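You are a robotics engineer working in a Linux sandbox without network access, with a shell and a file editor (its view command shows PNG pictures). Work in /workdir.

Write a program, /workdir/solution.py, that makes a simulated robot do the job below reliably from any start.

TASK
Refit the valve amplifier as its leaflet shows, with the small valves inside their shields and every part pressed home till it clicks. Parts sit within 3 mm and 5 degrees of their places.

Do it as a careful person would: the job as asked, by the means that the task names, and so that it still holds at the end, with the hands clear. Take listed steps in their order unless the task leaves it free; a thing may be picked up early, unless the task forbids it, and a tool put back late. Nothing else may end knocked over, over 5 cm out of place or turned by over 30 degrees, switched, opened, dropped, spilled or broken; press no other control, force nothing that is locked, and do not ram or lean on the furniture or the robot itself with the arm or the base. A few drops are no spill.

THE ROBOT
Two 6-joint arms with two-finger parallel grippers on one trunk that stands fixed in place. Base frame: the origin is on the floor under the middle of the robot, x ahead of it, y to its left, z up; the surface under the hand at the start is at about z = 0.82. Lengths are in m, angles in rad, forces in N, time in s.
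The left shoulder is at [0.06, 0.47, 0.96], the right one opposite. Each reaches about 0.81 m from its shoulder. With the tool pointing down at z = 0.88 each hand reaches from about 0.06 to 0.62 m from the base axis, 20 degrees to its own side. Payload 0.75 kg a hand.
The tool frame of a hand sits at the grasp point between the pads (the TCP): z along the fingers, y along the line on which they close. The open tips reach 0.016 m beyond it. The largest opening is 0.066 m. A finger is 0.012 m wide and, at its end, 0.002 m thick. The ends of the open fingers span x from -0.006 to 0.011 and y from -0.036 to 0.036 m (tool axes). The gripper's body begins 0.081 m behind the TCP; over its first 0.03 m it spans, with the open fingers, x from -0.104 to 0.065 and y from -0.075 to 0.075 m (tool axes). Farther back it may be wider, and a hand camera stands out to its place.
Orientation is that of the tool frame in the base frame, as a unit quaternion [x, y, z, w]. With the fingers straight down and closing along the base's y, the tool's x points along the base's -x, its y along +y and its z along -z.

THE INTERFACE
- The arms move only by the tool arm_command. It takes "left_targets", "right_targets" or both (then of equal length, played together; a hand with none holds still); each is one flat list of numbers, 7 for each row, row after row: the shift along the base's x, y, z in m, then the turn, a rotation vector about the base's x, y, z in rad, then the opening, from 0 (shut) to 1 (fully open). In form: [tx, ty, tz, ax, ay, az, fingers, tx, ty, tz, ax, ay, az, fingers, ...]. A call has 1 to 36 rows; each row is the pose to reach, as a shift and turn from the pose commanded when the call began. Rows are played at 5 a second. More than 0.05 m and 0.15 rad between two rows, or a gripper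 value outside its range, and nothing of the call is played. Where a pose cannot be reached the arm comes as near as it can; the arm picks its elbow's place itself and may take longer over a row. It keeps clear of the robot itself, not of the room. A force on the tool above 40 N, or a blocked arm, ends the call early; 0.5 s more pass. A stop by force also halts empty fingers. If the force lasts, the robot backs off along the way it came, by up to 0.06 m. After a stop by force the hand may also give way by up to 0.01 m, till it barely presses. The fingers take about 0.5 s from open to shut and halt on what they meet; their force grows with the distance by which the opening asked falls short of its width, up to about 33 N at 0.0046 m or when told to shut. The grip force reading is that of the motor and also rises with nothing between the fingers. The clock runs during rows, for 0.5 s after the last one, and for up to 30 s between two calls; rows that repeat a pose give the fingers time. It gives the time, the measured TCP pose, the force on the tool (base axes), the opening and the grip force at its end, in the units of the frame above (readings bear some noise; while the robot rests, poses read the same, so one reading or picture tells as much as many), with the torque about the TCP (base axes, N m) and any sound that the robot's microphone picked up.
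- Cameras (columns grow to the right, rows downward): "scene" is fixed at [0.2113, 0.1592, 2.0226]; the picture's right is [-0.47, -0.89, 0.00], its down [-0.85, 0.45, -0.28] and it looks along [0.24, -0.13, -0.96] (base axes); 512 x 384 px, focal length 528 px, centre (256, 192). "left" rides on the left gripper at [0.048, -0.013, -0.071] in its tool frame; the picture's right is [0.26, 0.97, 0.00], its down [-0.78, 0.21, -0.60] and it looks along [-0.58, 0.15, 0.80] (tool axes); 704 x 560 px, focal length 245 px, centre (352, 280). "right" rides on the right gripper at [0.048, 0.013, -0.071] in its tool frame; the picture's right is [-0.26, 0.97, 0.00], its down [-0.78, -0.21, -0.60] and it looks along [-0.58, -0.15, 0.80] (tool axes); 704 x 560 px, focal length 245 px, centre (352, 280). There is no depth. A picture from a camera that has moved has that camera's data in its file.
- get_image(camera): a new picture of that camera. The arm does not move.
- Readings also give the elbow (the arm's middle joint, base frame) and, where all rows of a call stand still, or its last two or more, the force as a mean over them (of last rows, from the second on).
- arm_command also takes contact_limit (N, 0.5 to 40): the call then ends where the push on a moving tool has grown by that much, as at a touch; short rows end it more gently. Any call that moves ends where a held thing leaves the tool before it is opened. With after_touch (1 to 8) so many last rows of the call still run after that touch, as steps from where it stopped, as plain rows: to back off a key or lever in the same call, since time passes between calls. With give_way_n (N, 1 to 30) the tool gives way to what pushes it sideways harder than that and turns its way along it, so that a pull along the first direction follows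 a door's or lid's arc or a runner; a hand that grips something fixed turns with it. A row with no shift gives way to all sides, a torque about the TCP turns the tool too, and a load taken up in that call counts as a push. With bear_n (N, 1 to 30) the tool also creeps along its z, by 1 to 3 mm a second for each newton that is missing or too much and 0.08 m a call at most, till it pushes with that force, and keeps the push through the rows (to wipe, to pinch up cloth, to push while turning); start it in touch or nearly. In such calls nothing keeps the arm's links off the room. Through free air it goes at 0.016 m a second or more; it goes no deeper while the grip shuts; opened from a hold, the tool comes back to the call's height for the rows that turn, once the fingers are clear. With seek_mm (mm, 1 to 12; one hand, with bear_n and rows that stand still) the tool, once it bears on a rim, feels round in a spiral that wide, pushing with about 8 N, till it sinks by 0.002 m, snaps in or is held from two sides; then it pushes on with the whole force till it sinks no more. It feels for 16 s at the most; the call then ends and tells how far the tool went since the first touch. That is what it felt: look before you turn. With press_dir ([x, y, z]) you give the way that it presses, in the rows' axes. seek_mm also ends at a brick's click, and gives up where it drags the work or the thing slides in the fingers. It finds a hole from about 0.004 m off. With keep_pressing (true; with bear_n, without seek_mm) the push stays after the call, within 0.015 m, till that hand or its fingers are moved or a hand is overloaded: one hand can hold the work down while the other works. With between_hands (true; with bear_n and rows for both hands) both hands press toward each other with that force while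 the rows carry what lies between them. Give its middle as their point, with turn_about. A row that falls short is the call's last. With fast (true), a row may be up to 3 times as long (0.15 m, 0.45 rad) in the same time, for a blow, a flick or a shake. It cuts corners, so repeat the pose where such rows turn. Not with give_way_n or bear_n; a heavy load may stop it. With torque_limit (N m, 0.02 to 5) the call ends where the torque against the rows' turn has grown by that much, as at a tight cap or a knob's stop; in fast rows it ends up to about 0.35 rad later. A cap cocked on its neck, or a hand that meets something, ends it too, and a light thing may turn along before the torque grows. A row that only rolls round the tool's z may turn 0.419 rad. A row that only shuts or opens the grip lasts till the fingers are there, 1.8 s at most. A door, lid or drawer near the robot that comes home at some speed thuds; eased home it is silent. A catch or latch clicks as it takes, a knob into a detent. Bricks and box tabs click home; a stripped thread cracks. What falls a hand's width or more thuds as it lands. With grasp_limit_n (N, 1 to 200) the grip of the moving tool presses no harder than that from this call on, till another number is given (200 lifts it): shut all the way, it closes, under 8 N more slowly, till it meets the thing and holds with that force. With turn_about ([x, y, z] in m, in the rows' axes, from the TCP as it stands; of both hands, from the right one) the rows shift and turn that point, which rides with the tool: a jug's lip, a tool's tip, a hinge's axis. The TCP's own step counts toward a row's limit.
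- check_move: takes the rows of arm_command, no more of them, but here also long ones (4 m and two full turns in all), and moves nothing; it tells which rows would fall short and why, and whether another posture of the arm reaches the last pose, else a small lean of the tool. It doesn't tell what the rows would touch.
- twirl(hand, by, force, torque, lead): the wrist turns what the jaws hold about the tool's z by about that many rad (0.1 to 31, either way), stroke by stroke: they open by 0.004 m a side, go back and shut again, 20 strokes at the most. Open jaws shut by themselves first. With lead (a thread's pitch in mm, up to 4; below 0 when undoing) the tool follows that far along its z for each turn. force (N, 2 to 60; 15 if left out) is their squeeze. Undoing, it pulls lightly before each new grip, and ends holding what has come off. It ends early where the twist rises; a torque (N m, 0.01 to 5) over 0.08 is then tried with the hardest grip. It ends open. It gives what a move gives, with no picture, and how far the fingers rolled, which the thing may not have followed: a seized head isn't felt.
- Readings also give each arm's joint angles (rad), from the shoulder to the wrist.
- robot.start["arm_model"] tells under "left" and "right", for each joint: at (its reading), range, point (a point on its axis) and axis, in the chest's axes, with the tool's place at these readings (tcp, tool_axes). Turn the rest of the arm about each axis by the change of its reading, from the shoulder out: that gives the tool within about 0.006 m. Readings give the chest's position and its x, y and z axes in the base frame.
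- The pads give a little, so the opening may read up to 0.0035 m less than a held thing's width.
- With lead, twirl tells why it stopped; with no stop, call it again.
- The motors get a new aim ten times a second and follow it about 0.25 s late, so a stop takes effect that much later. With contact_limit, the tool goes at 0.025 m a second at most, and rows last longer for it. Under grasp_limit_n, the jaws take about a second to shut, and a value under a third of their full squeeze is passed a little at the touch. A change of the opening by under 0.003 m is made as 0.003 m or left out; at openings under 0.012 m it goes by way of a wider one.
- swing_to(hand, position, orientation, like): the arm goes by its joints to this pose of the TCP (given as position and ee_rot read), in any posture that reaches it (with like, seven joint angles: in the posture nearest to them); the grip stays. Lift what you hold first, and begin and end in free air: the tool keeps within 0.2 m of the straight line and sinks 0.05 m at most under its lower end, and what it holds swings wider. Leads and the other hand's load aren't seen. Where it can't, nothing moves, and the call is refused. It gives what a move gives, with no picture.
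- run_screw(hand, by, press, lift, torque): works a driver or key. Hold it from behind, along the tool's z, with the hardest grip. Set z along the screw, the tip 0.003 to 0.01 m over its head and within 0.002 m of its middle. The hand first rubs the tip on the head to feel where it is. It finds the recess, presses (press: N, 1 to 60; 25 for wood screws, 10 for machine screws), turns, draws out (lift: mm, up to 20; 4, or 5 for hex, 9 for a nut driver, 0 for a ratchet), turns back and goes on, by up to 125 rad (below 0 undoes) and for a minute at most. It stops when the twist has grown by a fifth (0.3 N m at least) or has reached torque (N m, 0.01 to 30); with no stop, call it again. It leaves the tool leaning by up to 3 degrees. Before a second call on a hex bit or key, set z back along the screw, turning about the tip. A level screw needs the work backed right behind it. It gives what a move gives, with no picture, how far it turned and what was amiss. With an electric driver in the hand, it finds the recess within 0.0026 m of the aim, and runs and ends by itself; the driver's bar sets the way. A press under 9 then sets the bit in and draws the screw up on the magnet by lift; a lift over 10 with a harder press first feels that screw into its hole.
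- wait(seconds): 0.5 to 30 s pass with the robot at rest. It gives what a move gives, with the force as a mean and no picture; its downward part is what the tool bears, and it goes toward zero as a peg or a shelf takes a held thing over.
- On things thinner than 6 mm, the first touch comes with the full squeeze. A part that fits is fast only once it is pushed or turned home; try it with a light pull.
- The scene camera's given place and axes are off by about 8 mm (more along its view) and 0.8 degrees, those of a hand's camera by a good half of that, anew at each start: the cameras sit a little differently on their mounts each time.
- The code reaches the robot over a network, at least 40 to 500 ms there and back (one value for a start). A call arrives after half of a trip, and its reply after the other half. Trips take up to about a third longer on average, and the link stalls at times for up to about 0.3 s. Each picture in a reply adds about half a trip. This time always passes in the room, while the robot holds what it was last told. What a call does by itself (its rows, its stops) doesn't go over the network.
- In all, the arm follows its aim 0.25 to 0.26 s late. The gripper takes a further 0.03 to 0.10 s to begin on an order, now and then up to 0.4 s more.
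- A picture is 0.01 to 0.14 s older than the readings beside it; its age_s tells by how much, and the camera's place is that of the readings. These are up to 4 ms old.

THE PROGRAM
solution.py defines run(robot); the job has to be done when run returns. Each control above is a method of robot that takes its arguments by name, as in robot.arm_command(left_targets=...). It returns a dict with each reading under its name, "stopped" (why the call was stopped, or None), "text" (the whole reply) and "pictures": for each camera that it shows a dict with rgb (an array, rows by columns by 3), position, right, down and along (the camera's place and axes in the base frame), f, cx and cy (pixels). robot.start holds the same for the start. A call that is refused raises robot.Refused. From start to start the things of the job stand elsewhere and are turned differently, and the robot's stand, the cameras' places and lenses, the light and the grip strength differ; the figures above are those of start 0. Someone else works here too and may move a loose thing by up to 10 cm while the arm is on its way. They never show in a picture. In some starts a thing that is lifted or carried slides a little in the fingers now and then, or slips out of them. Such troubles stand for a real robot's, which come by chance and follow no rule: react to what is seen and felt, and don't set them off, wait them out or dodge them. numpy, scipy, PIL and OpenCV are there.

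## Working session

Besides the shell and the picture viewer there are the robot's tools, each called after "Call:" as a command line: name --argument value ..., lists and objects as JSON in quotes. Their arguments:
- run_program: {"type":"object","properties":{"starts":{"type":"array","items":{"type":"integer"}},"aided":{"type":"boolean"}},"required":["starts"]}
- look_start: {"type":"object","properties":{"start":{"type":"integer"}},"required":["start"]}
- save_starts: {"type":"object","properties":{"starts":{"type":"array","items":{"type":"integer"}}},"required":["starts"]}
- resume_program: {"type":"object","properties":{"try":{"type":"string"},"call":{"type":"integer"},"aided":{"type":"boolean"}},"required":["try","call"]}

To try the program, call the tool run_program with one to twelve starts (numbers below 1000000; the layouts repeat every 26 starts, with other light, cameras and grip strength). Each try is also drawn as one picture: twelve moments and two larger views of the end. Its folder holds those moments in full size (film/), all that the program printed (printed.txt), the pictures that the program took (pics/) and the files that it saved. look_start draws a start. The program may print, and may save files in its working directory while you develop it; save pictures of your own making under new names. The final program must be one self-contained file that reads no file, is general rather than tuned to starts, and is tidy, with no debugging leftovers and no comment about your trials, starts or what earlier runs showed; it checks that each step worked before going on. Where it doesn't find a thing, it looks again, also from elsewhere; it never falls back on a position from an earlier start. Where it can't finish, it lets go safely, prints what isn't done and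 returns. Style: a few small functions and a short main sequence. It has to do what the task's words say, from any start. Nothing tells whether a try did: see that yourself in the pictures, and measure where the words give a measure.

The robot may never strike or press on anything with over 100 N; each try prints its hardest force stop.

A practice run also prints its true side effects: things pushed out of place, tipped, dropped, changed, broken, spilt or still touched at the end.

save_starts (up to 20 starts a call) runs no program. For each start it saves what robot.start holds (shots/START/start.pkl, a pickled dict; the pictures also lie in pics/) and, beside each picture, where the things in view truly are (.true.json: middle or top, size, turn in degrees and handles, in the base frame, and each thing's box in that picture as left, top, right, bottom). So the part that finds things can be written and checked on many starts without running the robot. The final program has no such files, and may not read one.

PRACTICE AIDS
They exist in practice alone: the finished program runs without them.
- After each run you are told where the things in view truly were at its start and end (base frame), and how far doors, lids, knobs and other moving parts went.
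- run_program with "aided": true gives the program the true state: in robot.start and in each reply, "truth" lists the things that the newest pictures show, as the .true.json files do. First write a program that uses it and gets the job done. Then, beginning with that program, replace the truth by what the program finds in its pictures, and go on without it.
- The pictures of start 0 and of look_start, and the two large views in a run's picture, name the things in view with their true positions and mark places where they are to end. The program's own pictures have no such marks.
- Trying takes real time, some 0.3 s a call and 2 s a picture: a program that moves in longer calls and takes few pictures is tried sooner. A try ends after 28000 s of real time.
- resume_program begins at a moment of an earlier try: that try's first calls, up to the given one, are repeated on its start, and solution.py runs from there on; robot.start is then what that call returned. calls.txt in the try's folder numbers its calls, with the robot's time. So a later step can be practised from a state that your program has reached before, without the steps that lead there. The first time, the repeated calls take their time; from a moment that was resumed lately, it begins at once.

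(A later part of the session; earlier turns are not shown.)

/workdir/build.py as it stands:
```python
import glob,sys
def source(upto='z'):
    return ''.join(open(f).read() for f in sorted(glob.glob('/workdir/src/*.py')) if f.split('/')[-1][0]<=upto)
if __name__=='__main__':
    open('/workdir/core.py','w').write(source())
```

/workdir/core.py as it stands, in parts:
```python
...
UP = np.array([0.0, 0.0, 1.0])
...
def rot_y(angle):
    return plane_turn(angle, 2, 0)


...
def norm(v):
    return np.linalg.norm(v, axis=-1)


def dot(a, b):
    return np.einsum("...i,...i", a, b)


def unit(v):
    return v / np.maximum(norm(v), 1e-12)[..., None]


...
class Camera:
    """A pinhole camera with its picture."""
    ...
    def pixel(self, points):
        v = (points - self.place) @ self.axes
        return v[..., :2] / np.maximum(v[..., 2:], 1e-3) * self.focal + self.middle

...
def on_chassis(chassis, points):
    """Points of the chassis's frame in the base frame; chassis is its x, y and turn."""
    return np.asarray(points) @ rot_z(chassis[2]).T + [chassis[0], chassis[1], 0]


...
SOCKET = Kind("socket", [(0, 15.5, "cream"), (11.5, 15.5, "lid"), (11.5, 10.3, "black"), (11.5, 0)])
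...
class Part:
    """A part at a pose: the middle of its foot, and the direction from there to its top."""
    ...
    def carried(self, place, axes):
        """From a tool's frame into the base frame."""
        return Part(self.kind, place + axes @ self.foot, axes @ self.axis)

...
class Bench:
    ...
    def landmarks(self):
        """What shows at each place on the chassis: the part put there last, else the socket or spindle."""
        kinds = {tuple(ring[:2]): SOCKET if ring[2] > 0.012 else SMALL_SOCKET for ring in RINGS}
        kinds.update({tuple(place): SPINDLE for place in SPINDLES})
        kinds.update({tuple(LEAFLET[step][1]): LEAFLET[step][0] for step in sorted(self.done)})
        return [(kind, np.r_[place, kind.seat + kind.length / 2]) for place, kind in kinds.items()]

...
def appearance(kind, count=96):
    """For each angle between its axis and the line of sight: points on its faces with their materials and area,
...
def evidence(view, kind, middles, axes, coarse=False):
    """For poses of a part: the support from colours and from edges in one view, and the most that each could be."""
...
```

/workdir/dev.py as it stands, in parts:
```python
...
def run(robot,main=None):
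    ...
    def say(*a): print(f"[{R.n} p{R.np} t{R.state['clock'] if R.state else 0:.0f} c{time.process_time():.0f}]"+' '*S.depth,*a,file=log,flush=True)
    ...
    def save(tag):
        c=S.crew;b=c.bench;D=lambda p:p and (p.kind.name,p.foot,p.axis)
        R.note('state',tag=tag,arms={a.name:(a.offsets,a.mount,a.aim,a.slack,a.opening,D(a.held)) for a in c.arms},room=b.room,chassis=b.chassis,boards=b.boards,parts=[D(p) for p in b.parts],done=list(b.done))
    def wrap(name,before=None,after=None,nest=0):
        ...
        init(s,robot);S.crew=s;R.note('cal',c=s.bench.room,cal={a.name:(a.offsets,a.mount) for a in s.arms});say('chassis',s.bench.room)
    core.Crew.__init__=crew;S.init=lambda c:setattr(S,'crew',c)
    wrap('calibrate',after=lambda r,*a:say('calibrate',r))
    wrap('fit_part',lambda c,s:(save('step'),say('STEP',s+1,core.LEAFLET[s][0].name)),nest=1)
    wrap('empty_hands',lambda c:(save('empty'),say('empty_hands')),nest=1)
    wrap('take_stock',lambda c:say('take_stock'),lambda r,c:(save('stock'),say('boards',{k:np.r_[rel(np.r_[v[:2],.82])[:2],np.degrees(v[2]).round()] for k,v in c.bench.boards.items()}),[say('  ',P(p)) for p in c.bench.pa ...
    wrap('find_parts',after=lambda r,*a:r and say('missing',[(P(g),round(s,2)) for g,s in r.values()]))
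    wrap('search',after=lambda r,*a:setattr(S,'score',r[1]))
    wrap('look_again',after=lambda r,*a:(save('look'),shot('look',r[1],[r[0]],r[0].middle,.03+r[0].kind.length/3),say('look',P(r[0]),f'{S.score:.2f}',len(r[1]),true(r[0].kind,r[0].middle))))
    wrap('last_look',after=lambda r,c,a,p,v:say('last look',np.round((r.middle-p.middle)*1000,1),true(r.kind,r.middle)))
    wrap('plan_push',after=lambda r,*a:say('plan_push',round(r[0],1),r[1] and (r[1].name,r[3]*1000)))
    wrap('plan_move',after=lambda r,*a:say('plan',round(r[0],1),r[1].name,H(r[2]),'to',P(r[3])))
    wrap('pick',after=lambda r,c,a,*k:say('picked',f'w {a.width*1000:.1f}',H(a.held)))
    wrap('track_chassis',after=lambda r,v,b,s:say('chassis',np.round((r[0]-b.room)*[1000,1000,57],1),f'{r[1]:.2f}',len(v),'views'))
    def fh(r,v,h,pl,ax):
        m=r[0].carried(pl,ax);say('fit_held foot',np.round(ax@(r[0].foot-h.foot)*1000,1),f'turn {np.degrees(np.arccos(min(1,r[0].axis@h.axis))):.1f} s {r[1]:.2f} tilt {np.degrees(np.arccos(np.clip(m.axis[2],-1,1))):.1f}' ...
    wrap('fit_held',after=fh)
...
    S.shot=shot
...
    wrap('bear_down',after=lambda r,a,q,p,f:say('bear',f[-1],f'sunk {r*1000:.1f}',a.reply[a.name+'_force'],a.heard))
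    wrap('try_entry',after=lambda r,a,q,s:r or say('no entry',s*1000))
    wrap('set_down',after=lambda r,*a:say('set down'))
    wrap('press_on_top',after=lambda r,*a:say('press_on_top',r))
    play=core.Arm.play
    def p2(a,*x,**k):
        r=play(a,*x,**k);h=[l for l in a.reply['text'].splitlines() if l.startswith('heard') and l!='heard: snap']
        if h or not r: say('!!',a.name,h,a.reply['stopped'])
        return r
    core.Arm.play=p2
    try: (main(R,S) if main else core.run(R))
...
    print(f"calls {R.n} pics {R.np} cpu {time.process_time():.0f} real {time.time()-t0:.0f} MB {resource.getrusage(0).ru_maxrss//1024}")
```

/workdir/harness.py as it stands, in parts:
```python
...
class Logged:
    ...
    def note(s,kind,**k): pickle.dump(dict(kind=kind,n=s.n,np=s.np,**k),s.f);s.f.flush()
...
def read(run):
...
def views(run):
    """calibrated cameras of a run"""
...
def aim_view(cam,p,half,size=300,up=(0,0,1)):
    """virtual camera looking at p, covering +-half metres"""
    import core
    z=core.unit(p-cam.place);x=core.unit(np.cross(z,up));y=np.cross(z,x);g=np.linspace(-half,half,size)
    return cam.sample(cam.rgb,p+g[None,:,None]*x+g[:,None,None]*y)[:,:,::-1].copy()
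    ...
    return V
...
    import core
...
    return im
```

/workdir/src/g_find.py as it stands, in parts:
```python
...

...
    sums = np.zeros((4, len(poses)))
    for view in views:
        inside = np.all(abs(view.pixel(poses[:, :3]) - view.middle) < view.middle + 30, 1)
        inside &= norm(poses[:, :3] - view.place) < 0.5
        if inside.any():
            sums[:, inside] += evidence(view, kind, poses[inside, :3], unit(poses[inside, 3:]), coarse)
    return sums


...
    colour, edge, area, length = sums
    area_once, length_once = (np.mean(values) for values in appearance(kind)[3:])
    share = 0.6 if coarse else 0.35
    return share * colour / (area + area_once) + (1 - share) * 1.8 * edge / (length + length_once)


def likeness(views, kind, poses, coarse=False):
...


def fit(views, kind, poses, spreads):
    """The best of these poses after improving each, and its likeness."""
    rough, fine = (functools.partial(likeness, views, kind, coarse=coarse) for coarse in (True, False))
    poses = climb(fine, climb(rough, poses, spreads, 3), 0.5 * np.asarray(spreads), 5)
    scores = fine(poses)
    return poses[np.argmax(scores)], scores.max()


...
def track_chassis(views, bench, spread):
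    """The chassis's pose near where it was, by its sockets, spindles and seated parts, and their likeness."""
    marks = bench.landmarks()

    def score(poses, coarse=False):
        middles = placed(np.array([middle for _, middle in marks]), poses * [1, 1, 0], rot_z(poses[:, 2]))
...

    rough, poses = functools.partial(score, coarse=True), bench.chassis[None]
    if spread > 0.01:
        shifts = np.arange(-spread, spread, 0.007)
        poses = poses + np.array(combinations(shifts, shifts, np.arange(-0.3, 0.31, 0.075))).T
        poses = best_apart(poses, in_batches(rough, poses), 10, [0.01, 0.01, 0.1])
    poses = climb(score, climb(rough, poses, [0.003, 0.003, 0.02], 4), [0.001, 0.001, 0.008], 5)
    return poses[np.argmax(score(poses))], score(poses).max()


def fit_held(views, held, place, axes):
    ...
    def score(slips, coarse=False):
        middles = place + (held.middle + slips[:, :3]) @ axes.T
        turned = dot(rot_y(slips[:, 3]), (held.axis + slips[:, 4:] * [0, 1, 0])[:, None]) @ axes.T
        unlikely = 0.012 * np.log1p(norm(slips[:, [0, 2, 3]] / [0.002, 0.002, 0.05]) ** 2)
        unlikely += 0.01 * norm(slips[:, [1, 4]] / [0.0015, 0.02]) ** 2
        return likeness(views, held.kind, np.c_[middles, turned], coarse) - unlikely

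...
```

View /workdir/v/a.png

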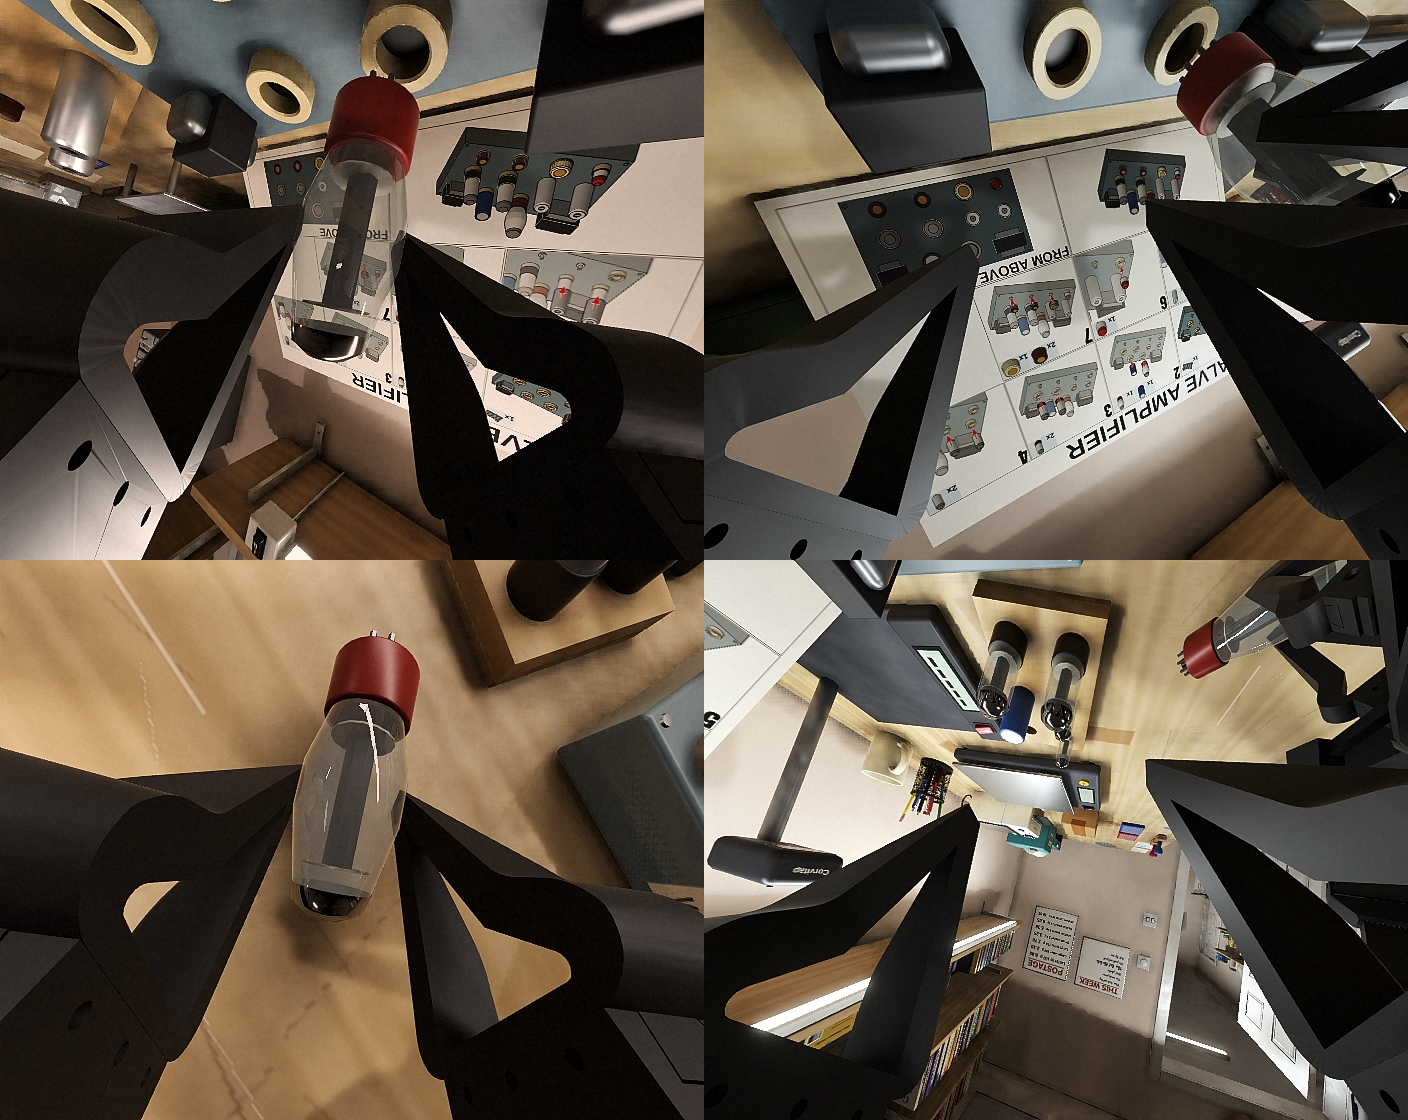

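```bash
cd /workdir; python - <<'E'
import re
p='src/g_find.py';s=open(p).read()
a=s.index('def likeness(');b=s.index('def fit(views')
s=s[:a]+'''def support(views, kind, poses, coarse):
    """The evidence for poses (middle and axis) of a part, summed over the views."""
    sums = np.zeros((4, len(poses)))
    for view in views:
        inside = np.all(abs(view.pixel(poses[:, :3]) - view.middle) < view.middle + 30, 1)
        inside &= norm(poses[:, :3] - view.place) < 0.5
        if inside.any():
            sums[:, inside] += evidence(view, kind, poses[inside, :3], unit(poses[inside, 3:]), coarse)
    return sums


def rating(sums, kind, coarse):
    """Evidence as a share of the most that it could be, with a view's worth of doubt."""
    colour, edge, area, length = sums
    area_once, length_once = (np.mean(values) for values in appearance(kind)[3:])
    share = 0.6 if coarse else 0.35
    return share * colour / (area + area_once) + (1 - share) * 1.8 * edge / (length + length_once)


def likeness(views, kind, poses, coarse=False):
    """How well the views bear out poses of a part: from 0.2 on it is plainly there."""
    return rating(support(views, kind, poses, coarse), kind, coarse)


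'''+s[b:]
s=s.replace('''        return np.mean([likeness(views, kind, np.c_[middles[:, k], np.tile(UP, (len(poses), 1))], coarse)
                        for k, (kind, _) in enumerate(marks)], 0)
''','''        return rating(sum(support(views, kind, np.c_[middles[:, k], np.tile(UP, (len(poses), 1))], coarse)
                          for k, (kind, _) in enumerate(marks)), SOCKET, coarse)
''').replace("and their mean likeness","and their likeness")
s=s.replace("dot(rot_y(slips[:, 3]), held.axis + slips[:, 4:] * [0, 1, 0]) @ axes.T","dot(rot_y(slips[:, 3]), (held.axis + slips[:, 4:] * [0, 1, 0])[:, None]) @ axes.T")
open(p,'w').write(s)

p='dev.py';s=open(p).read()
s=s.replace("except Exception: traceback.print_exc();say(traceback.format_exc())","except Exception as e: print('EXC',repr(e)[:200]);say(traceback.format_exc(limit=-3))")
s=s.replace("    wrap('fit_held',after=fh)\n","""    wrap('fit_held',after=fh)
    def shot(tag,views,things,aim,half=.06):
        ims=[overlay(v,things,aim,half) for v in views[:4]];cv2.imwrite(f'ov_{R.n:03d}_{tag}.jpg',np.hstack(ims))
    S.shot=shot
    def sh(r,c,a,views):
        h=a.held.carried(*a.pose);b=c.bench
        marks=[core.Part(k,core.on_chassis(b.chassis,[*m[:2],k.seat]),UP) for k,m in b.landmarks()]
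        shot('held',views,[h]+marks,h.foot+h.axis*min(.02,h.kind.length/2),.055)
        R.note('hover',arm=a.name,pose=a.pose,held=(h.kind.name,a.held.foot,a.held.axis),chassis=b.chassis)
    wrap('sight_held',after=sh)
""")
s=s.replace("wrap('look_again',after=lambda r,*a:(save('look'),","wrap('look_again',after=lambda r,*a:(save('look'),shot('look',r[1],[r[0]],r[0].middle,.03+r[0].kind.length/3),")
open(p,'w').write(s)
p='harness.py';s=open(p).read()
s+='''def overlay(cam,things,aim,half,size=360):
    """a picture turned to face a point, with the outlines of things"""
    import core
    z=core.unit(aim-cam.place);x=core.unit(np.cross(z,(0,0,1)));y=np.cross(z,x);d=core.norm(aim-cam.place)
    im=(255*(aim_view(cam,aim,half,size)/255.)**.7).astype(np.uint8);v=core.Camera(cam.place,np.array([x,y,z]).T,d/half*(size-1)/2,im)
    for k,t in enumerate(things):
        pts=core.appearance(t.kind)[0];s=cam.place-t.middle
        w=int(round(np.arccos(np.clip(core.unit(s)@t.axis,-1,1))/np.pi*45));a=core.unit(np.cross(t.axis,s))
        for u in v.pixel(t.foot+pts[w][96:192]@np.array([np.cross(a,t.axis),a,t.axis])):
            if abs(u).max()<2000: cv2.circle(im,(int(u[0]*16),int(u[1]*16)),12,(0,255,0) if k==0 else (255,0,255),-1,cv2.LINE_AA,4)
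    return im
'''
open(p,'w').write(s)
E
python build.py; python -c "import core, dev"; cat solution.py
```

```text
import sys; sys.path.insert(0,'/workdir')
from dev import run
```

Call:
run_program --starts '[16,10]' --aided true

```text
start 16: the program ran to its end; ended at 1711 s after 734 calls; force stops 0; side effects: none; picture: runs/017_start16/film.png
truly, at the start (base frame, m): red-based valve middle [0.601, 0.34, 0.878], turned -100.0 degrees; blue capacitor middle [0.589, 0.269, 0.861], turned -100.0 degrees; black-based valve middle [0.577, 0.198, 0.872], turned -100.0 degrees; black-based valve middle [0.52, 0.208, 0.872], turned -100.0 degrees; small valve middle [0.544, 0.35, 0.858], turned -100.0 degrees; small valve middle [0.532, 0.279, 0.858], turned -100.0 degrees; valve shield middle [0.587, -0.212, 0.87], turned -80.0 degrees; valve shield middle [0.599, -0.282, 0.87], turned -80.0 degrees; red pilot jewel middle [0.611, -0.353, 0.846], turned -80.0 degrees; cream knob middle [0.526, -0.239, 0.847], turned 154.0 degrees; brown knob middle [0.54, -0.319, 0.847], turned 43.0 degrees; brown knob middle [0.559, -0.387, 0.847], turned -112.0 degrees; padded envelope middle [0.35, -0.81, 0.827], turned -88.0 degrees; thank-you card middle [0.58, -0.71, 0.82], turned -90.0 degrees; postal scale power switch middle [0.524, 0.645, 0.851], turned to -10.0 degrees (shut -10.0, open 10.0); postal scale tare button middle [0.525, 0.48, 0.849], slid to -0.0 (shut 0.0, open 0.003)
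truly, at the end (base frame, m): red-based valve middle [0.627, 0.02, 0.914], turned -50.0 degrees; blue capacitor middle [0.627, -0.047, 0.897], turned -78.0 degrees; black-based valve middle [0.572, -0.097, 0.907], turned -140.0 degrees; black-based valve middle [0.573, -0.028, 0.908], turned 142.0 degrees; valve shield middle [0.572, 0.043, 0.895], turned -164.0 degrees; valve shield middle [0.572, 0.103, 0.895], turned -41.0 degrees; red pilot jewel middle [0.522, 0.103, 0.882], turned -10.0 degrees; cream knob middle [0.523, 0.043, 0.874], turned 125.0 degrees; brown knob middle [0.522, -0.097, 0.874], turned 64.0 degrees; brown knob middle [0.522, -0.027, 0.874], turned -63.0 degrees; postal scale tare button middle [0.525, 0.48, 0.849], slid to -0.0 (shut 0.0, open 0.003); postal scale power switch middle [0.524, 0.645, 0.851], turned to -10.0 degrees (shut -10.0, open 10.0); padded envelope middle [0.35, -0.81, 0.827], turned -88.0 degrees; knob board middle [0.571, -0.287, 0.829], turned -80.0 degrees; thank-you card middle [0.58, -0.71, 0.82], turned -90.0 degrees; valve board middle [0.559, 0.274, 0.829], turned -99.0 degrees
truly, parts that move: postal scale power switch turns from -10 (shut) to 10 (open) degrees: -10 at the start, -10 to -10 on the way, -10 at the end; postal scale tare button slides from 0 (shut) to 3 (open) mm: -0 at the start, -0 to -0 on the way, -0 at the end; barcode scanner power switch turns from -10 (shut) to 10 (open) degrees: -10 at the start, -10 to -10 on the way, -10 at the end; impulse sealer timer dial turns from 0 (shut) to 120 (open) degrees: 0 at the start, 0 to 0 on the way, 0 at the end; impulse sealer arm turns from -48 (shut) to 0 (open) degrees: -48 at the start, -48 to -48 on the way, -48 at the end; tape gun tape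 roll turns from 0 (shut) to 360 (open) degrees: 0 at the start, 0 to 0 on the way, 0 at the end
Step 2 - the arm was stopped: None
calls 734 pics 155 cpu 150 real 1937 MB 414

start 10: the program ran to its end; ended at 1601 s after 796 calls; force stops 1, the hardest at 42 N; side effects: none; picture: runs/017_start10/film.png
truly, at the start (base frame, m): red-based valve middle [0.6, 0.344, 0.878], turned -97.0 degrees; blue capacitor middle [0.592, 0.272, 0.861], turned -97.0 degrees; black-based valve middle [0.583, 0.201, 0.872], turned -97.0 degrees; black-based valve middle [0.525, 0.207, 0.872], turned -97.0 degrees; small valve middle [0.529, 0.398, 0.83], turned 105.0 degrees; small valve middle [0.534, 0.279, 0.858], turned -97.0 degrees; valve shield middle [0.612, -0.222, 0.87], turned -94.0 degrees; valve shield middle [0.606, -0.293, 0.87], turned -94.0 degrees; red pilot jewel middle [0.601, -0.365, 0.846], turned -94.0 degrees; cream knob middle [0.554, -0.217, 0.847], turned -94.0 degrees; brown knob middle [0.56, -0.264, 0.847], turned 134.0 degrees; brown knob middle [0.543, -0.361, 0.847], turned -94.0 degrees; valve board middle [0.563, 0.276, 0.829], turned -97.0 degrees; amplifier chassis middle [0.58, -0.005, 0.864], turned -90.0 degrees; postal scale tare button middle [0.525, 0.48, 0.849], slid to -0.0 (shut 0.0, open 0.003); barcode scanner power switch middle [0.675, 0.34, 0.843], turned to -10.0 degrees (shut -10.0, open 10.0)
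truly, at the end (base frame, m): red-based valve middle [0.627, 0.019, 0.914], turned -47.0 degrees; blue capacitor middle [0.626, -0.05, 0.905], turned -151.0 degrees; black-based valve middle [0.572, -0.097, 0.907], turned -147.0 degrees; black-based valve middle [0.572, -0.027, 0.907], turned -176.0 degrees; small valve middle [0.481, 0.009, 0.83], turned 29.0 degrees; valve shield middle [0.572, 0.043, 0.895], turned -170.0 degrees; valve shield middle [0.572, 0.103, 0.895], turned -46.0 degrees; red pilot jewel middle [0.522, 0.103, 0.882], turned 165.0 degrees; cream knob middle [0.523, 0.043, 0.874], turned -34.0 degrees; brown knob middle [0.522, -0.027, 0.874], turned 154.0 degrees; brown knob middle [0.522, -0.097, 0.874], turned -64.0 degrees; postal scale tare button middle [0.525, 0.48, 0.849], slid to -0.0 (shut 0.0, open 0.003); padded envelope middle [0.35, -0.81, 0.827], turned -88.0 degrees; thank-you card middle [0.58, -0.71, 0.82], turned -90.0 degrees; valve board middle [0.561, 0.276, 0.829], turned -97.0 degrees; knob board middle [0.577, -0.291, 0.829], turned -94.0 degrees
truly, parts that move: postal scale tare button slides from 0 (shut) to 3 (open) mm: -0 at the start, -0 to -0 on the way, -0 at the end; barcode scanner power switch turns from -10 (shut) to 10 (open) degrees: -10 at the start, -10 to -10 on the way, -10 at the end; postal scale power switch turns from -10 (shut) to 10 (open) degrees: -10 at the start, -10 to -10 on the way, -10 at the end; impulse sealer arm turns from -48 (shut) to 0 (open) degrees: -48 at the start, -48 to -48 on the way, -48 at the end; impulse sealer timer dial turns from 0 (shut) to 120 (open) degrees: 0 at the start, 0 to 0 on the way, 0 at the end
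No click was heard from the blue capacitor
Step 6 - the small valve cannot be put there as it is held
No click was heard from the small valve
calls 796 pics 151 cpu 142 real 1824 MB 423
```

```bash
cd /workdir; tail -n +18 runs/017_start16/steps.txt | cut -c1-190
```

```text
[79 p36 t183 c33]  look red-based valve [ 25.5 347.   58.5] tilt 0 head 0 0.25 3  err [0.1 2.3 0.5] truetilt 0
[79 p36 t183 c33]  plan 4.4 left held foot [46.9  0.  44.3] ang -50.0 to red-based valve [45.6 24.7 93.5] tilt 0 head 0
[82 p37 t189 c34]  last look [-0.7 -2.1  0. ]  err [-0.6  0.2  0.5] truetilt 0
[87 p37 t198 c34]  picked w 36.3 held foot [46.5  0.  44.2] ang -50.0
[92 p39 t210 c34]  chassis [1.1 0.5 0.3] 0.15 2 views
[92 p39 t210 c34]  fit_held foot [ 0.5 -0.5  0.6] turn 0.3 s 0.14 tilt 0.4  err [ 0.  -0.1  0.3] truetilt 1 nominal [-0.3  0.2 -0.3]
[104 p39 t228 c35]  bear 18 sunk 9.5 [-4.1, 3.3, 17.7] heard: snap
[104 p39 t228 c35]  bear 30 sunk 9.5 [-4.1, 3.3, 17.7] heard: snap
[108 p39 t244 c35] STEP 2 blue capacitor
[114 p42 t258 c36]  look blue capacitor [ 11.3 274.3  41.5] tilt 0 head 0 0.51 3  err [-1.2  0.5  0.5] truetilt 0
[114 p42 t258 c42]  plan 7.3 left held foot [11.9  0.  61.2] ang -10.0 to blue capacitor [-190.   179.7   32.5] tilt 0 head 0
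[117 p43 t271 c42]  last look [-0.2  0.4  0. ]  err [-1.4  0.8  0.5] truetilt 0
[124 p43 t283 c42]  picked w 29.4 held foot [13.8 -0.  62.2] ang -10.0
[129 p45 t296 c43]  fit_held foot [ 1.  -1.  -0.4] turn 0.2 s 0.46 tilt 0.4  err [-0.7  0.4 -1.4] truetilt 0 nominal [-1.6  1.3 -1. ]
[139 p45 t319 c43]  set down
[145 p48 t332 c44]  look blue capacitor [-190.3  178.4   32.5] tilt 0 head 0 0.57 3  err [-0.6 -0.1  0.5] truetilt 0
[145 p48 t332 c45]  plan 4.2 right held foot [43.9  0.  42.7] ang -50.0 to blue capacitor [ 46.1 -40.9  76.5] tilt 0 head 0
[149 p49 t347 c45]  last look [-0.2  0.1  0. ]  err [-0.8  0.   0.5] truetilt 0
[157 p49 t360 c45]  picked w 29.3 held foot [39.9 -0.  41.9] ang -50.0
[158 p49 t362 c45]  !! right [] stopped in row 6 (right hand): the held thing left the tool; the commanded pose is now the measured one
[159 p49 t363 c45]  TROUBLE fit_part the arm was stopped: None
[159 p49 t363 c45] empty_hands
[162 p49 t372 c45] STEP 2 blue capacitor
[162 p49 t372 c45]  take_stock
[195 p65 t438 c71]  boards {'left': array([-18.4, 279.7, -10. ]), 'right': array([ -14.1, -282. ,    9. ])}
[195 p65 t438 c71]     blue capacitor [-156.4   81.4   15.2] tilt 90 head -42
[195 p65 t438 c71]     black-based valve [-59. 214.  52.] tilt 0 head 0
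[195 p65 t438 c71]     black-based valve [ -2.  203.9  52. ] tilt 0 head 0
[195 p65 t438 c71]     valve shield [  15.1 -278.2   50.3] tilt 0 head 0
[195 p65 t438 c71]     brown knob [ -45.  -313.6   27. ] tilt 0 head 0
[195 p65 t438 c71]     brown knob [ -26.5 -380.3   27. ] tilt 0 head 0
[195 p65 t438 c71]     valve shield [   4.4 -206.6   50.3] tilt 0 head 0
[195 p65 t438 c71]     cream knob [ -57.4 -233.6   27. ] tilt 0 head 0
[195 p65 t438 c71]     small valve [-33.4 355.5  38. ] tilt 0 head 0
[195 p65 t438 c71]     small valve [-46.  285.1  38. ] tilt 0 head 0
[195 p65 t438 c71]     red pilot jewel [  26.2 -349.1   26.5] tilt 0 head 0
[202 p68 t482 c73]  look blue capacitor [-156.2   81.4   15.2] tilt 90 head -42 0.47 3  err [-0.2  0.4 -0.8] truetilt 90
[202 p68 t482 c78]  plan 7.6 left held foot [41.9  0.   1.1] ang -100.0 to blue capacitor [-190.     9.7   15.2] tilt 90 head -90
[205 p69 t497 c78]  last look [-0.4  0.   0. ]  err [-0.6  0.4 -0.8] truetilt 90
[213 p69 t510 c78]  picked w 29.5 held foot [44.   0.   4.2] ang -100.0
[218 p71 t522 c79]  fit_held foot [ 0.5 -1.6  0.2] turn 1.7 s 0.34 tilt 92.5  err [-0.6  0.3 -2.5] truetilt 91 nominal [-1.1  1.9 -1.7] 
[225 p71 t542 c79]  set down
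[231 p74 t558 c81]  look blue capacitor [-188.5   11.2   13.2] tilt 90 head -90 0.55 3  err [-0.7  0.8 -1.8] truetilt 90
[231 p74 t558 c81]  plan 4.5 right held foot [43.9  0.  42.7] ang -50.0 to blue capacitor [ 46.1 -40.9  76.5] tilt 0 head 0
[235 p75 t574 c81]  last look [-0.1 -0.2  0. ]  err [-0.8  0.5 -1.8] truetilt 90
[242 p75 t586 c81]  picked w 29.5 held foot [41.7 -0.  43.5] ang -50.0
[247 p77 t601 c82]  chassis [ 1.5 -0.4 -0.5] 0.16 2 views
[247 p77 t601 c82]  fit_held foot [ 0.2 -0.1 -0.8] turn 0.5 s 0.37 tilt 0.6  err [-0.   0.1 -0.9] truetilt 0 nominal [-0.5  0.1 -0. ]
[259 p77 t618 c82]  bear 18 sunk 9.8 [1.1, -0.4, 17.0] heard: snap
[259 p77 t618 c82]  bear 30 sunk 9.8 [1.1, -0.4, 17.0] heard: snap
[263 p77 t634 c82] STEP 3 black-based valve
[269 p80 t648 c84]  look black-based valve [-59. 214.  52.] tilt 0 head 0 0.32 3  err [-0.8  0.2  0. ] truetilt 0
[269 p80 t648 c85]  plan 4.2 left held foot [51.5  0.  49.1] ang -50.0 to black-based valve [ -8.2 -21.2  87. ] tilt 0 head 0
[273 p81 t661 c85]  last look [-0.4 -0.1  0. ]  err [-1.2  0.2  0. ] truetilt 0
[278 p81 t670 c85]  picked w 27.4 held foot [51.9 -0.  49.5] ang -50.0
[283 p83 t685 c86]  chassis [ 1.   0.5 -0.5] 0.21 2 views
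[283 p83 t685 c86]  fit_held foot [ 3.8 -3.1 -2.7] turn 4.1 s 0.13 tilt 3.4  err [-0.3  1.1 -2.2] truetilt 2 nominal [-2.2  1.8  0.6]
[295 p83 t703 c86]  bear 18 sunk 10.6 [3.6, -2.7, 23.6] heard: snap
[295 p83 t703 c86]  bear 30 sunk 10.6 [3.6, -2.7, 23.6] heard: snap
[299 p83 t719 c87] STEP 4 black-based valve
[305 p86 t734 c88]  look black-based valve [ -1.9 203.4  52. ] tilt 0 head 0 0.32 3  err [-1.6 -0.6  0. ] truetilt 0
[305 p86 t734 c93]  plan 6.4 left held foot [10.8  0.  55.3] ang -10.0 to black-based valve [-190.     9.7   43. ] tilt 0 head 0
[308 p87 t748 c94]  last look [0.2 0.8 0. ]  err [-1.4  0.3  0. ] truetilt 0
[316 p87 t761 c94]  picked w 27.4 held foot [12.7  0.  60.6] ang -10.0
[321 p89 t773 c94]  fit_held foot [-0.1  0.3 -0.9] turn 1.7 s 0.33 tilt 2.8  err [ 0.2 -0.5 -0.8] truetilt 1 nominal [-0.5  0.2  0.1]
[331 p89 t797 c95]  set down
[337 p92 t812 c96]  look black-based valve [-191.7    8.8   43. ] tilt 0 head 0 0.39 3  err [-0.8  0.3 -0. ] truetilt 0
[337 p92 t812 c97]  plan 3.3 right held foot [34.5  0.  63.4] ang -30.0 to black-based valve [-10.1 -90.1  87. ] tilt 0 head 0
[341 p93 t827 c97]  last look [ 0.3 -0.3  0. ]  err [-0.5  0.1 -0. ] truetilt 0
[349 p93 t840 c97]  picked w 27.4 held foot [33.9 -0.  63.8] ang -30.0
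[354 p95 t851 c98]  chassis [ 0.2 -0.4 -0.1] 0.23 2 views
[354 p95 t851 c98]  fit_held foot [ 1.6  1.  -3.2] turn 0.8 s 0.17 tilt 0.9  err [-0.9  1.3 -1.2] truetilt 0 nominal [-2.   0.7  2. ]
[366 p95 t867 c98]  bear 18 sunk 7.3 [3.7, 2.3, 20.7] 
[367 p95 t868 c98]  bear 30 sunk 11.5 [-3.0, -3.9, 20.3] heard: snap
[371 p95 t882 c98] STEP 5 small valve
[377 p98 t896 c100]  look small valve [-46.1 284.3  38. ] tilt 0 head 0 0.26 3  err [-0.8 -0.3 -0. ] truetilt 0
[377 p98 t896 c100]  plan 3.5 left held foot [21.5  0.  43.9] ang -30.0 to small valve [ -7.4 107.7  73. ] tilt 0 head 0
[380 p99 t906 c101]  last look [0.1 1.  0. ]  err [-0.7  0.7 -0. ] truetilt 0
[388 p99 t919 c101]  picked w 19.0 held foot [21.6  0.  44.2] ang -30.0
[393 p101 t931 c101]  chassis [-0.1  0.3 -0.2] 0.23 2 views
[393 p101 t931 c101]  fit_held foot [-0.2  0.9 -0.1] turn 0.6 s 0.15 tilt 1.6  err [-0.6  0.7 -0.8] truetilt 2 nominal [-0.5 -0.1 -0.8]
[393 p101 t931 c102]  fit_held foot [-0.9  1.  -4.4] turn 2.0 s 0.09 tilt 179.6  err [-0.8  1.1 -5.3] truetilt 2 nominal [-0.6  0.7 -0.8]
[403 p101 t945 c102]  bear 18 sunk 6.7 [-2.1, 2.3, 12.3] heard: snap
[403 p101 t945 c102]  bear 30 sunk 6.7 [-2.1, 2.3, 12.3] heard: snap
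[407 p101 t959 c102] STEP 6 small valve
[413 p104 t972 c103]  look small valve [-34. 356.  38.] tilt 0 head 0 0.26 3  err [-1.6  0.5 -0. ] truetilt 0
[413 p104 t972 c104]  plan 4.0 left held foot [26.9  0.  40.1] ang -40.0 to small valve [-8.5 49.  73. ] tilt 0 head 0
[416 p105 t983 c104]  last look [0.2 0.1 0. ]  err [-1.3  0.6 -0. ] truetilt 0
[424 p105 t996 c104]  picked w 19.0 held foot [27.   0.  40.1] ang -40.0
[429 p107 t1009 c105]  chassis [-0.5  0.2 -0.1] 0.19 2 views
[429 p107 t1009 c105]  fit_held foot [-0.9  0.6 -0.6] turn 1.4 s 0.16 tilt 2.2  err [-1.6  0.2 -1.3] truetilt 1 nominal [-1.4 -0.1 -0.7]
[429 p107 t1009 c105]  fit_held foot [-0.8  0.4 -4.1] turn 0.9 s 0.11 tilt 178.7  err [-2.   0.5 -5.4] truetilt 1 nominal [-1.6  0.2 -1.3]
[439 p107 t1024 c105]  bear 18 sunk 7.3 [-1.8, 0.8, 14.5] heard: snap
[439 p107 t1024 c105]  bear 30 sunk 7.3 [-1.8, 0.8, 14.5] heard: snap
[443 p107 t1038 c105] STEP 7 valve shield
[449 p110 t1054 c107]  look valve shield [  14.8 -276.7   50.3] tilt 180 head 0 0.25 3  err [-0.7  0.6  0.3] truetilt 0
[449 p110 t1054 c114]  plan 9.4 right held foot [16.4  0.  -0. ] ang -120.0 to valve shield [-190.     9.7   13.9] tilt 90 head 135
[453 p111 t1074 c114]  last look [ 1.1 -0.5  0. ]  err [0.4 0.1 0.3] truetilt 0
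[457 p111 t1081 c114]  picked w 26.7 held foot [16.3  0.   0.2] ang -120.0
[462 p113 t1095 c115]  fit_held foot [-0.9  0.4  2.3] turn 1.5 s 0.21 tilt 91.2  err [-3.3  2.1 -1.9] truetilt 90 nominal [-2.4  1.7 -3.3] 
[462 p113 t1095 c115]  fit_held foot [ 2.5 -2.6 -0.1] turn 0.0 s 0.23 tilt 88.9  err [-0.8 -0.5 -2.1] truetilt 90 nominal [-3.3  2.1 -1.9] 
[472 p113 t1120 c115]  set down
[478 p116 t1136 c116]  look valve shield [-187.7    7.5   13.9] tilt 90 head -44 0.35 3  err [-0.8  1.1 -0.1] truetilt 90
[478 p116 t1136 c124]  plan 7.0 right held foot [47.6  0.  24.4] ang -70.0 to valve shield [ -8.1 108.3  74.3] tilt 0 head 0
[482 p117 t1160 c125]  last look [ 0.1 -0.1  0. ]  err [-0.7  1.  -0.1] truetilt 90
[487 p117 t1169 c125]  picked w 26.7 held foot [46.9  0.  24.4] ang -70.0
[492 p119 t1182 c125]  chassis [ 1.  -0.8 -0.1] 0.15 2 views
[492 p119 t1182 c125]  fit_held foot [2.3 1.2 0.4] turn 1.5 s 0.12 tilt 1.8  err [-1.   0.  -1.4] truetilt 1 nominal [-2.6 -0.8 -1.8]
[492 p119 t1182 c126]  fit_held foot [ 2.9  1.5 -0.5] turn 2.0 s 0.13 tilt 179.7  err [ 0.9  1.  -1.9] truetilt 1 nominal [-1.   0.  -1.4]
[507 p119 t1207 c126]  bear 18 sunk 12.0 [0.1, 0.1, 18.8] 
[508 p119 t1208 c126]  bear 30 sunk 13.3 [-6.7, -9.7, 24.6] heard: snap
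[513 p119 t1228 c126] STEP 8 valve shield
[519 p122 t1242 c128]  look valve shield [   3.3 -204.7   50.3] tilt 0 head 0 0.23 3  err [-1.   2.4  0.3] truetilt 0
[519 p122 t1242 c128]  plan 5.2 right held foot [44.1  0.  32. ] ang -60.0 to valve shield [-7.5 47.8 74.3] tilt 0 head 0
[522 p123 t1249 c128]  last look [0.1 0.1 0. ]  err [-0.9  2.5  0.3] truetilt 0
[530 p123 t1262 c128]  picked w 27.2 held foot [42.6  0.  31.5] ang -60.0
[536 p125 t1282 c130]  chassis [-0.2 -0.9  0.2] 0.15 2 views
[536 p125 t1282 c130]  fit_held foot [-0.4 -0.5  1.3] turn 0.6 s 0.17 tilt 0.4  err [-0.7  1.2 -0.7] truetilt 0 nominal [-0.6  1.7 -2.1]
[536 p125 t1282 c130]  fit_held foot [-0.2 -0.2 -2.8] turn 0.1 s 0.13 tilt 179.7  err [-0.8  1.1 -3.6] truetilt 0 nominal [-0.7  1.2 -0.7]
[551 p125 t1306 c130]  bear 18 sunk 11.8 [-0.9, -1.7, 17.7] 
[553 p125 t1310 c130]  bear 30 sunk 25.1 [2.3, 2.4, 23.8] heard: snap
[557 p125 t1325 c131] STEP 9 red pilot jewel
[563 p128 t1340 c132]  look red pilot jewel [  26.1 -349.1   26.5] tilt 0 head 0 0.32 3  err [-0.4 -0.8  0.5] truetilt 0
[563 p128 t1340 c135]  plan 6.8 right held foot [ 5.1  0.  26.8] ang -10.0 to red pilot jewel [-190.     9.7   15.5] tilt 0 head 0
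[566 p129 t1350 c136]  last look [0.6 0.1 0. ]  err [ 0.2 -0.7  0.5] truetilt 0
[574 p129 t1363 c136]  picked w 17.5 held foot [ 6.1  0.  28.9] ang -10.0
[579 p131 t1376 c136]  fit_held foot [0.8 0.5 4.9] turn 0.9 s 0.12 tilt 1.0  err [-0.5 -0.3 -1.1] truetilt 1 nominal [-1.1 -0.6 -6.1]
[589 p131 t1402 c137]  set down
[595 p134 t1417 c138]  look red pilot jewel [-190.2   10.5   13.6] tilt 3 head -171 0.36 3  err [-0.3  1.  -1.4] truetilt 0
[595 p134 t1417 c138]  plan 3.4 left held foot [ 5.1  0.  26.8] ang -10.0 to red pilot jewel [-58.  107.6  61.5] tilt 0 head 0
[598 p135 t1426 c139]  last look [0.  0.5 0. ]  err [-0.3  1.5 -1.4] truetilt 0
[606 p135 t1439 c139]  picked w 17.8 held foot [ 4.5  0.  26.6] ang -10.0
[611 p137 t1452 c139]  chassis [-0.4  1.1 -0. ] 0.21 2 views
[611 p137 t1452 c140]  fit_held foot [0.3 0.3 0.3] turn 0.1 s 0.16 tilt 1.2  err [-1.5  0.7 -1.6] truetilt 3 nominal [-1.8  0.5 -2. ]
[621 p137 t1466 c140]  bear 18 sunk 7.6 [-3.0, 3.0, 15.2] heard: snap
[621 p137 t1466 c140]  bear 30 sunk 7.6 [-3.0, 3.0, 15.2] heard: snap
[625 p137 t1481 c140] STEP 10 cream knob
[631 p140 t1495 c141]  look cream knob [ -57.1 -232.9   27. ] tilt 0 head 0 0.32 3  err [-0.1  1.4 -0. ] truetilt 0
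[631 p140 t1495 c142]  plan 4.3 right held foot [ 9.6  0.  20.4] ang -40.0 to cream knob [-58.5  50.4  54. ] tilt 0 head 0
[634 p141 t1502 c142]  last look [0.6 0.2 0. ]  err [ 0.5  1.6 -0. ] truetilt 0
[641 p141 t1513 c142]  picked w 30.0 held foot [ 9.2 -0.  20.4] ang -40.0
[646 p143 t1525 c143]  chassis [ 0.6 -0.6 -0.1] 0.11 2 views
[646 p143 t1525 c143]  fit_held foot [-0.8 -0.4  0.8] turn 1.6 s 0.17 tilt 1.8  err [-1.3  0.5 -2. ] truetilt 1 nominal [-0.3  1.  -2.8]
[658 p143 t1543 c143]  bear 18 sunk 13.4 [-3.4, -4.8, 18.8] heard: snap
[658 p143 t1543 c143]  bear 30 sunk 13.4 [-3.4, -4.8, 18.8] heard: snap
[662 p143 t1557 c143] STEP 11 brown knob
[668 p146 t1573 c145]  look brown knob [ -24.6 -381.2   27. ] tilt 0 head 0 0.40 3  err [ 0.3  0.6 -0. ] truetilt 0
[668 p146 t1573 c145]  plan 3.9 right held foot [ 8.   0.  21.5] ang -30.0 to brown knob [-58.5 -20.8  54. ] tilt 0 head 0
[671 p147 t1581 c146]  last look [ 0.8 -0.6  0. ]  err [ 1.1 -0.1 -0. ] truetilt 0
[676 p147 t1590 c146]  picked w 23.0 held foot [ 7.1  0.  21.2] ang -30.0
[681 p149 t1602 c146]  chassis [ 0.8 -0.6 -0.1] 0.14 2 views
[681 p149 t1602 c147]  fit_held foot [0.9 0.1 1.3] turn 3.4 s 0.31 tilt 3.3  err [ 1.   1.1 -2.1] truetilt 1 nominal [ 0.6  1.2 -3.4]
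[692 p149 t1617 c147]  bear 18 sunk 13.2 [-3.3, -3.3, 14.4] heard: snap
[692 p149 t1617 c147]  bear 30 sunk 13.2 [-3.3, -3.3, 14.4] heard: snap
[696 p149 t1631 c147] STEP 12 brown knob
[702 p152 t1648 c148]  look brown knob [ -45.3 -313.7   27. ] tilt 0 head 0 0.42 3  err [-1.2 -0.2 -0. ] truetilt 0
[702 p152 t1648 c149]  plan 3.3 right held foot [ 6.3  0.  22.3] ang -20.0 to brown knob [-59.2 -90.5  54. ] tilt 0 head 0
[705 p153 t1656 c149]  last look [1.5 0.7 0. ]  err [ 0.3  0.5 -0. ] truetilt 0
[712 p153 t1667 c149]  picked w 23.0 held foot [ 6.3  0.  21.7] ang -20.0
[717 p155 t1678 c150]  chassis [ 1.1 -0.2 -0.1] 0.26 2 views
[717 p155 t1678 c150]  fit_held foot [0.8 0.3 0.4] turn 2.7 s 0.29 tilt 2.9  err [-0.   1.3 -1.6] truetilt 0 nominal [-0.5  1.2 -2. ]
[728 p155 t1694 c150]  bear 18 sunk 12.9 [-2.1, -2.4, 16.4] heard: snap
[728 p155 t1694 c150]  bear 30 sunk 12.9 [-2.1, -2.4, 16.4] heard: snap
[732 p155 t1708 c150] empty_hands
```

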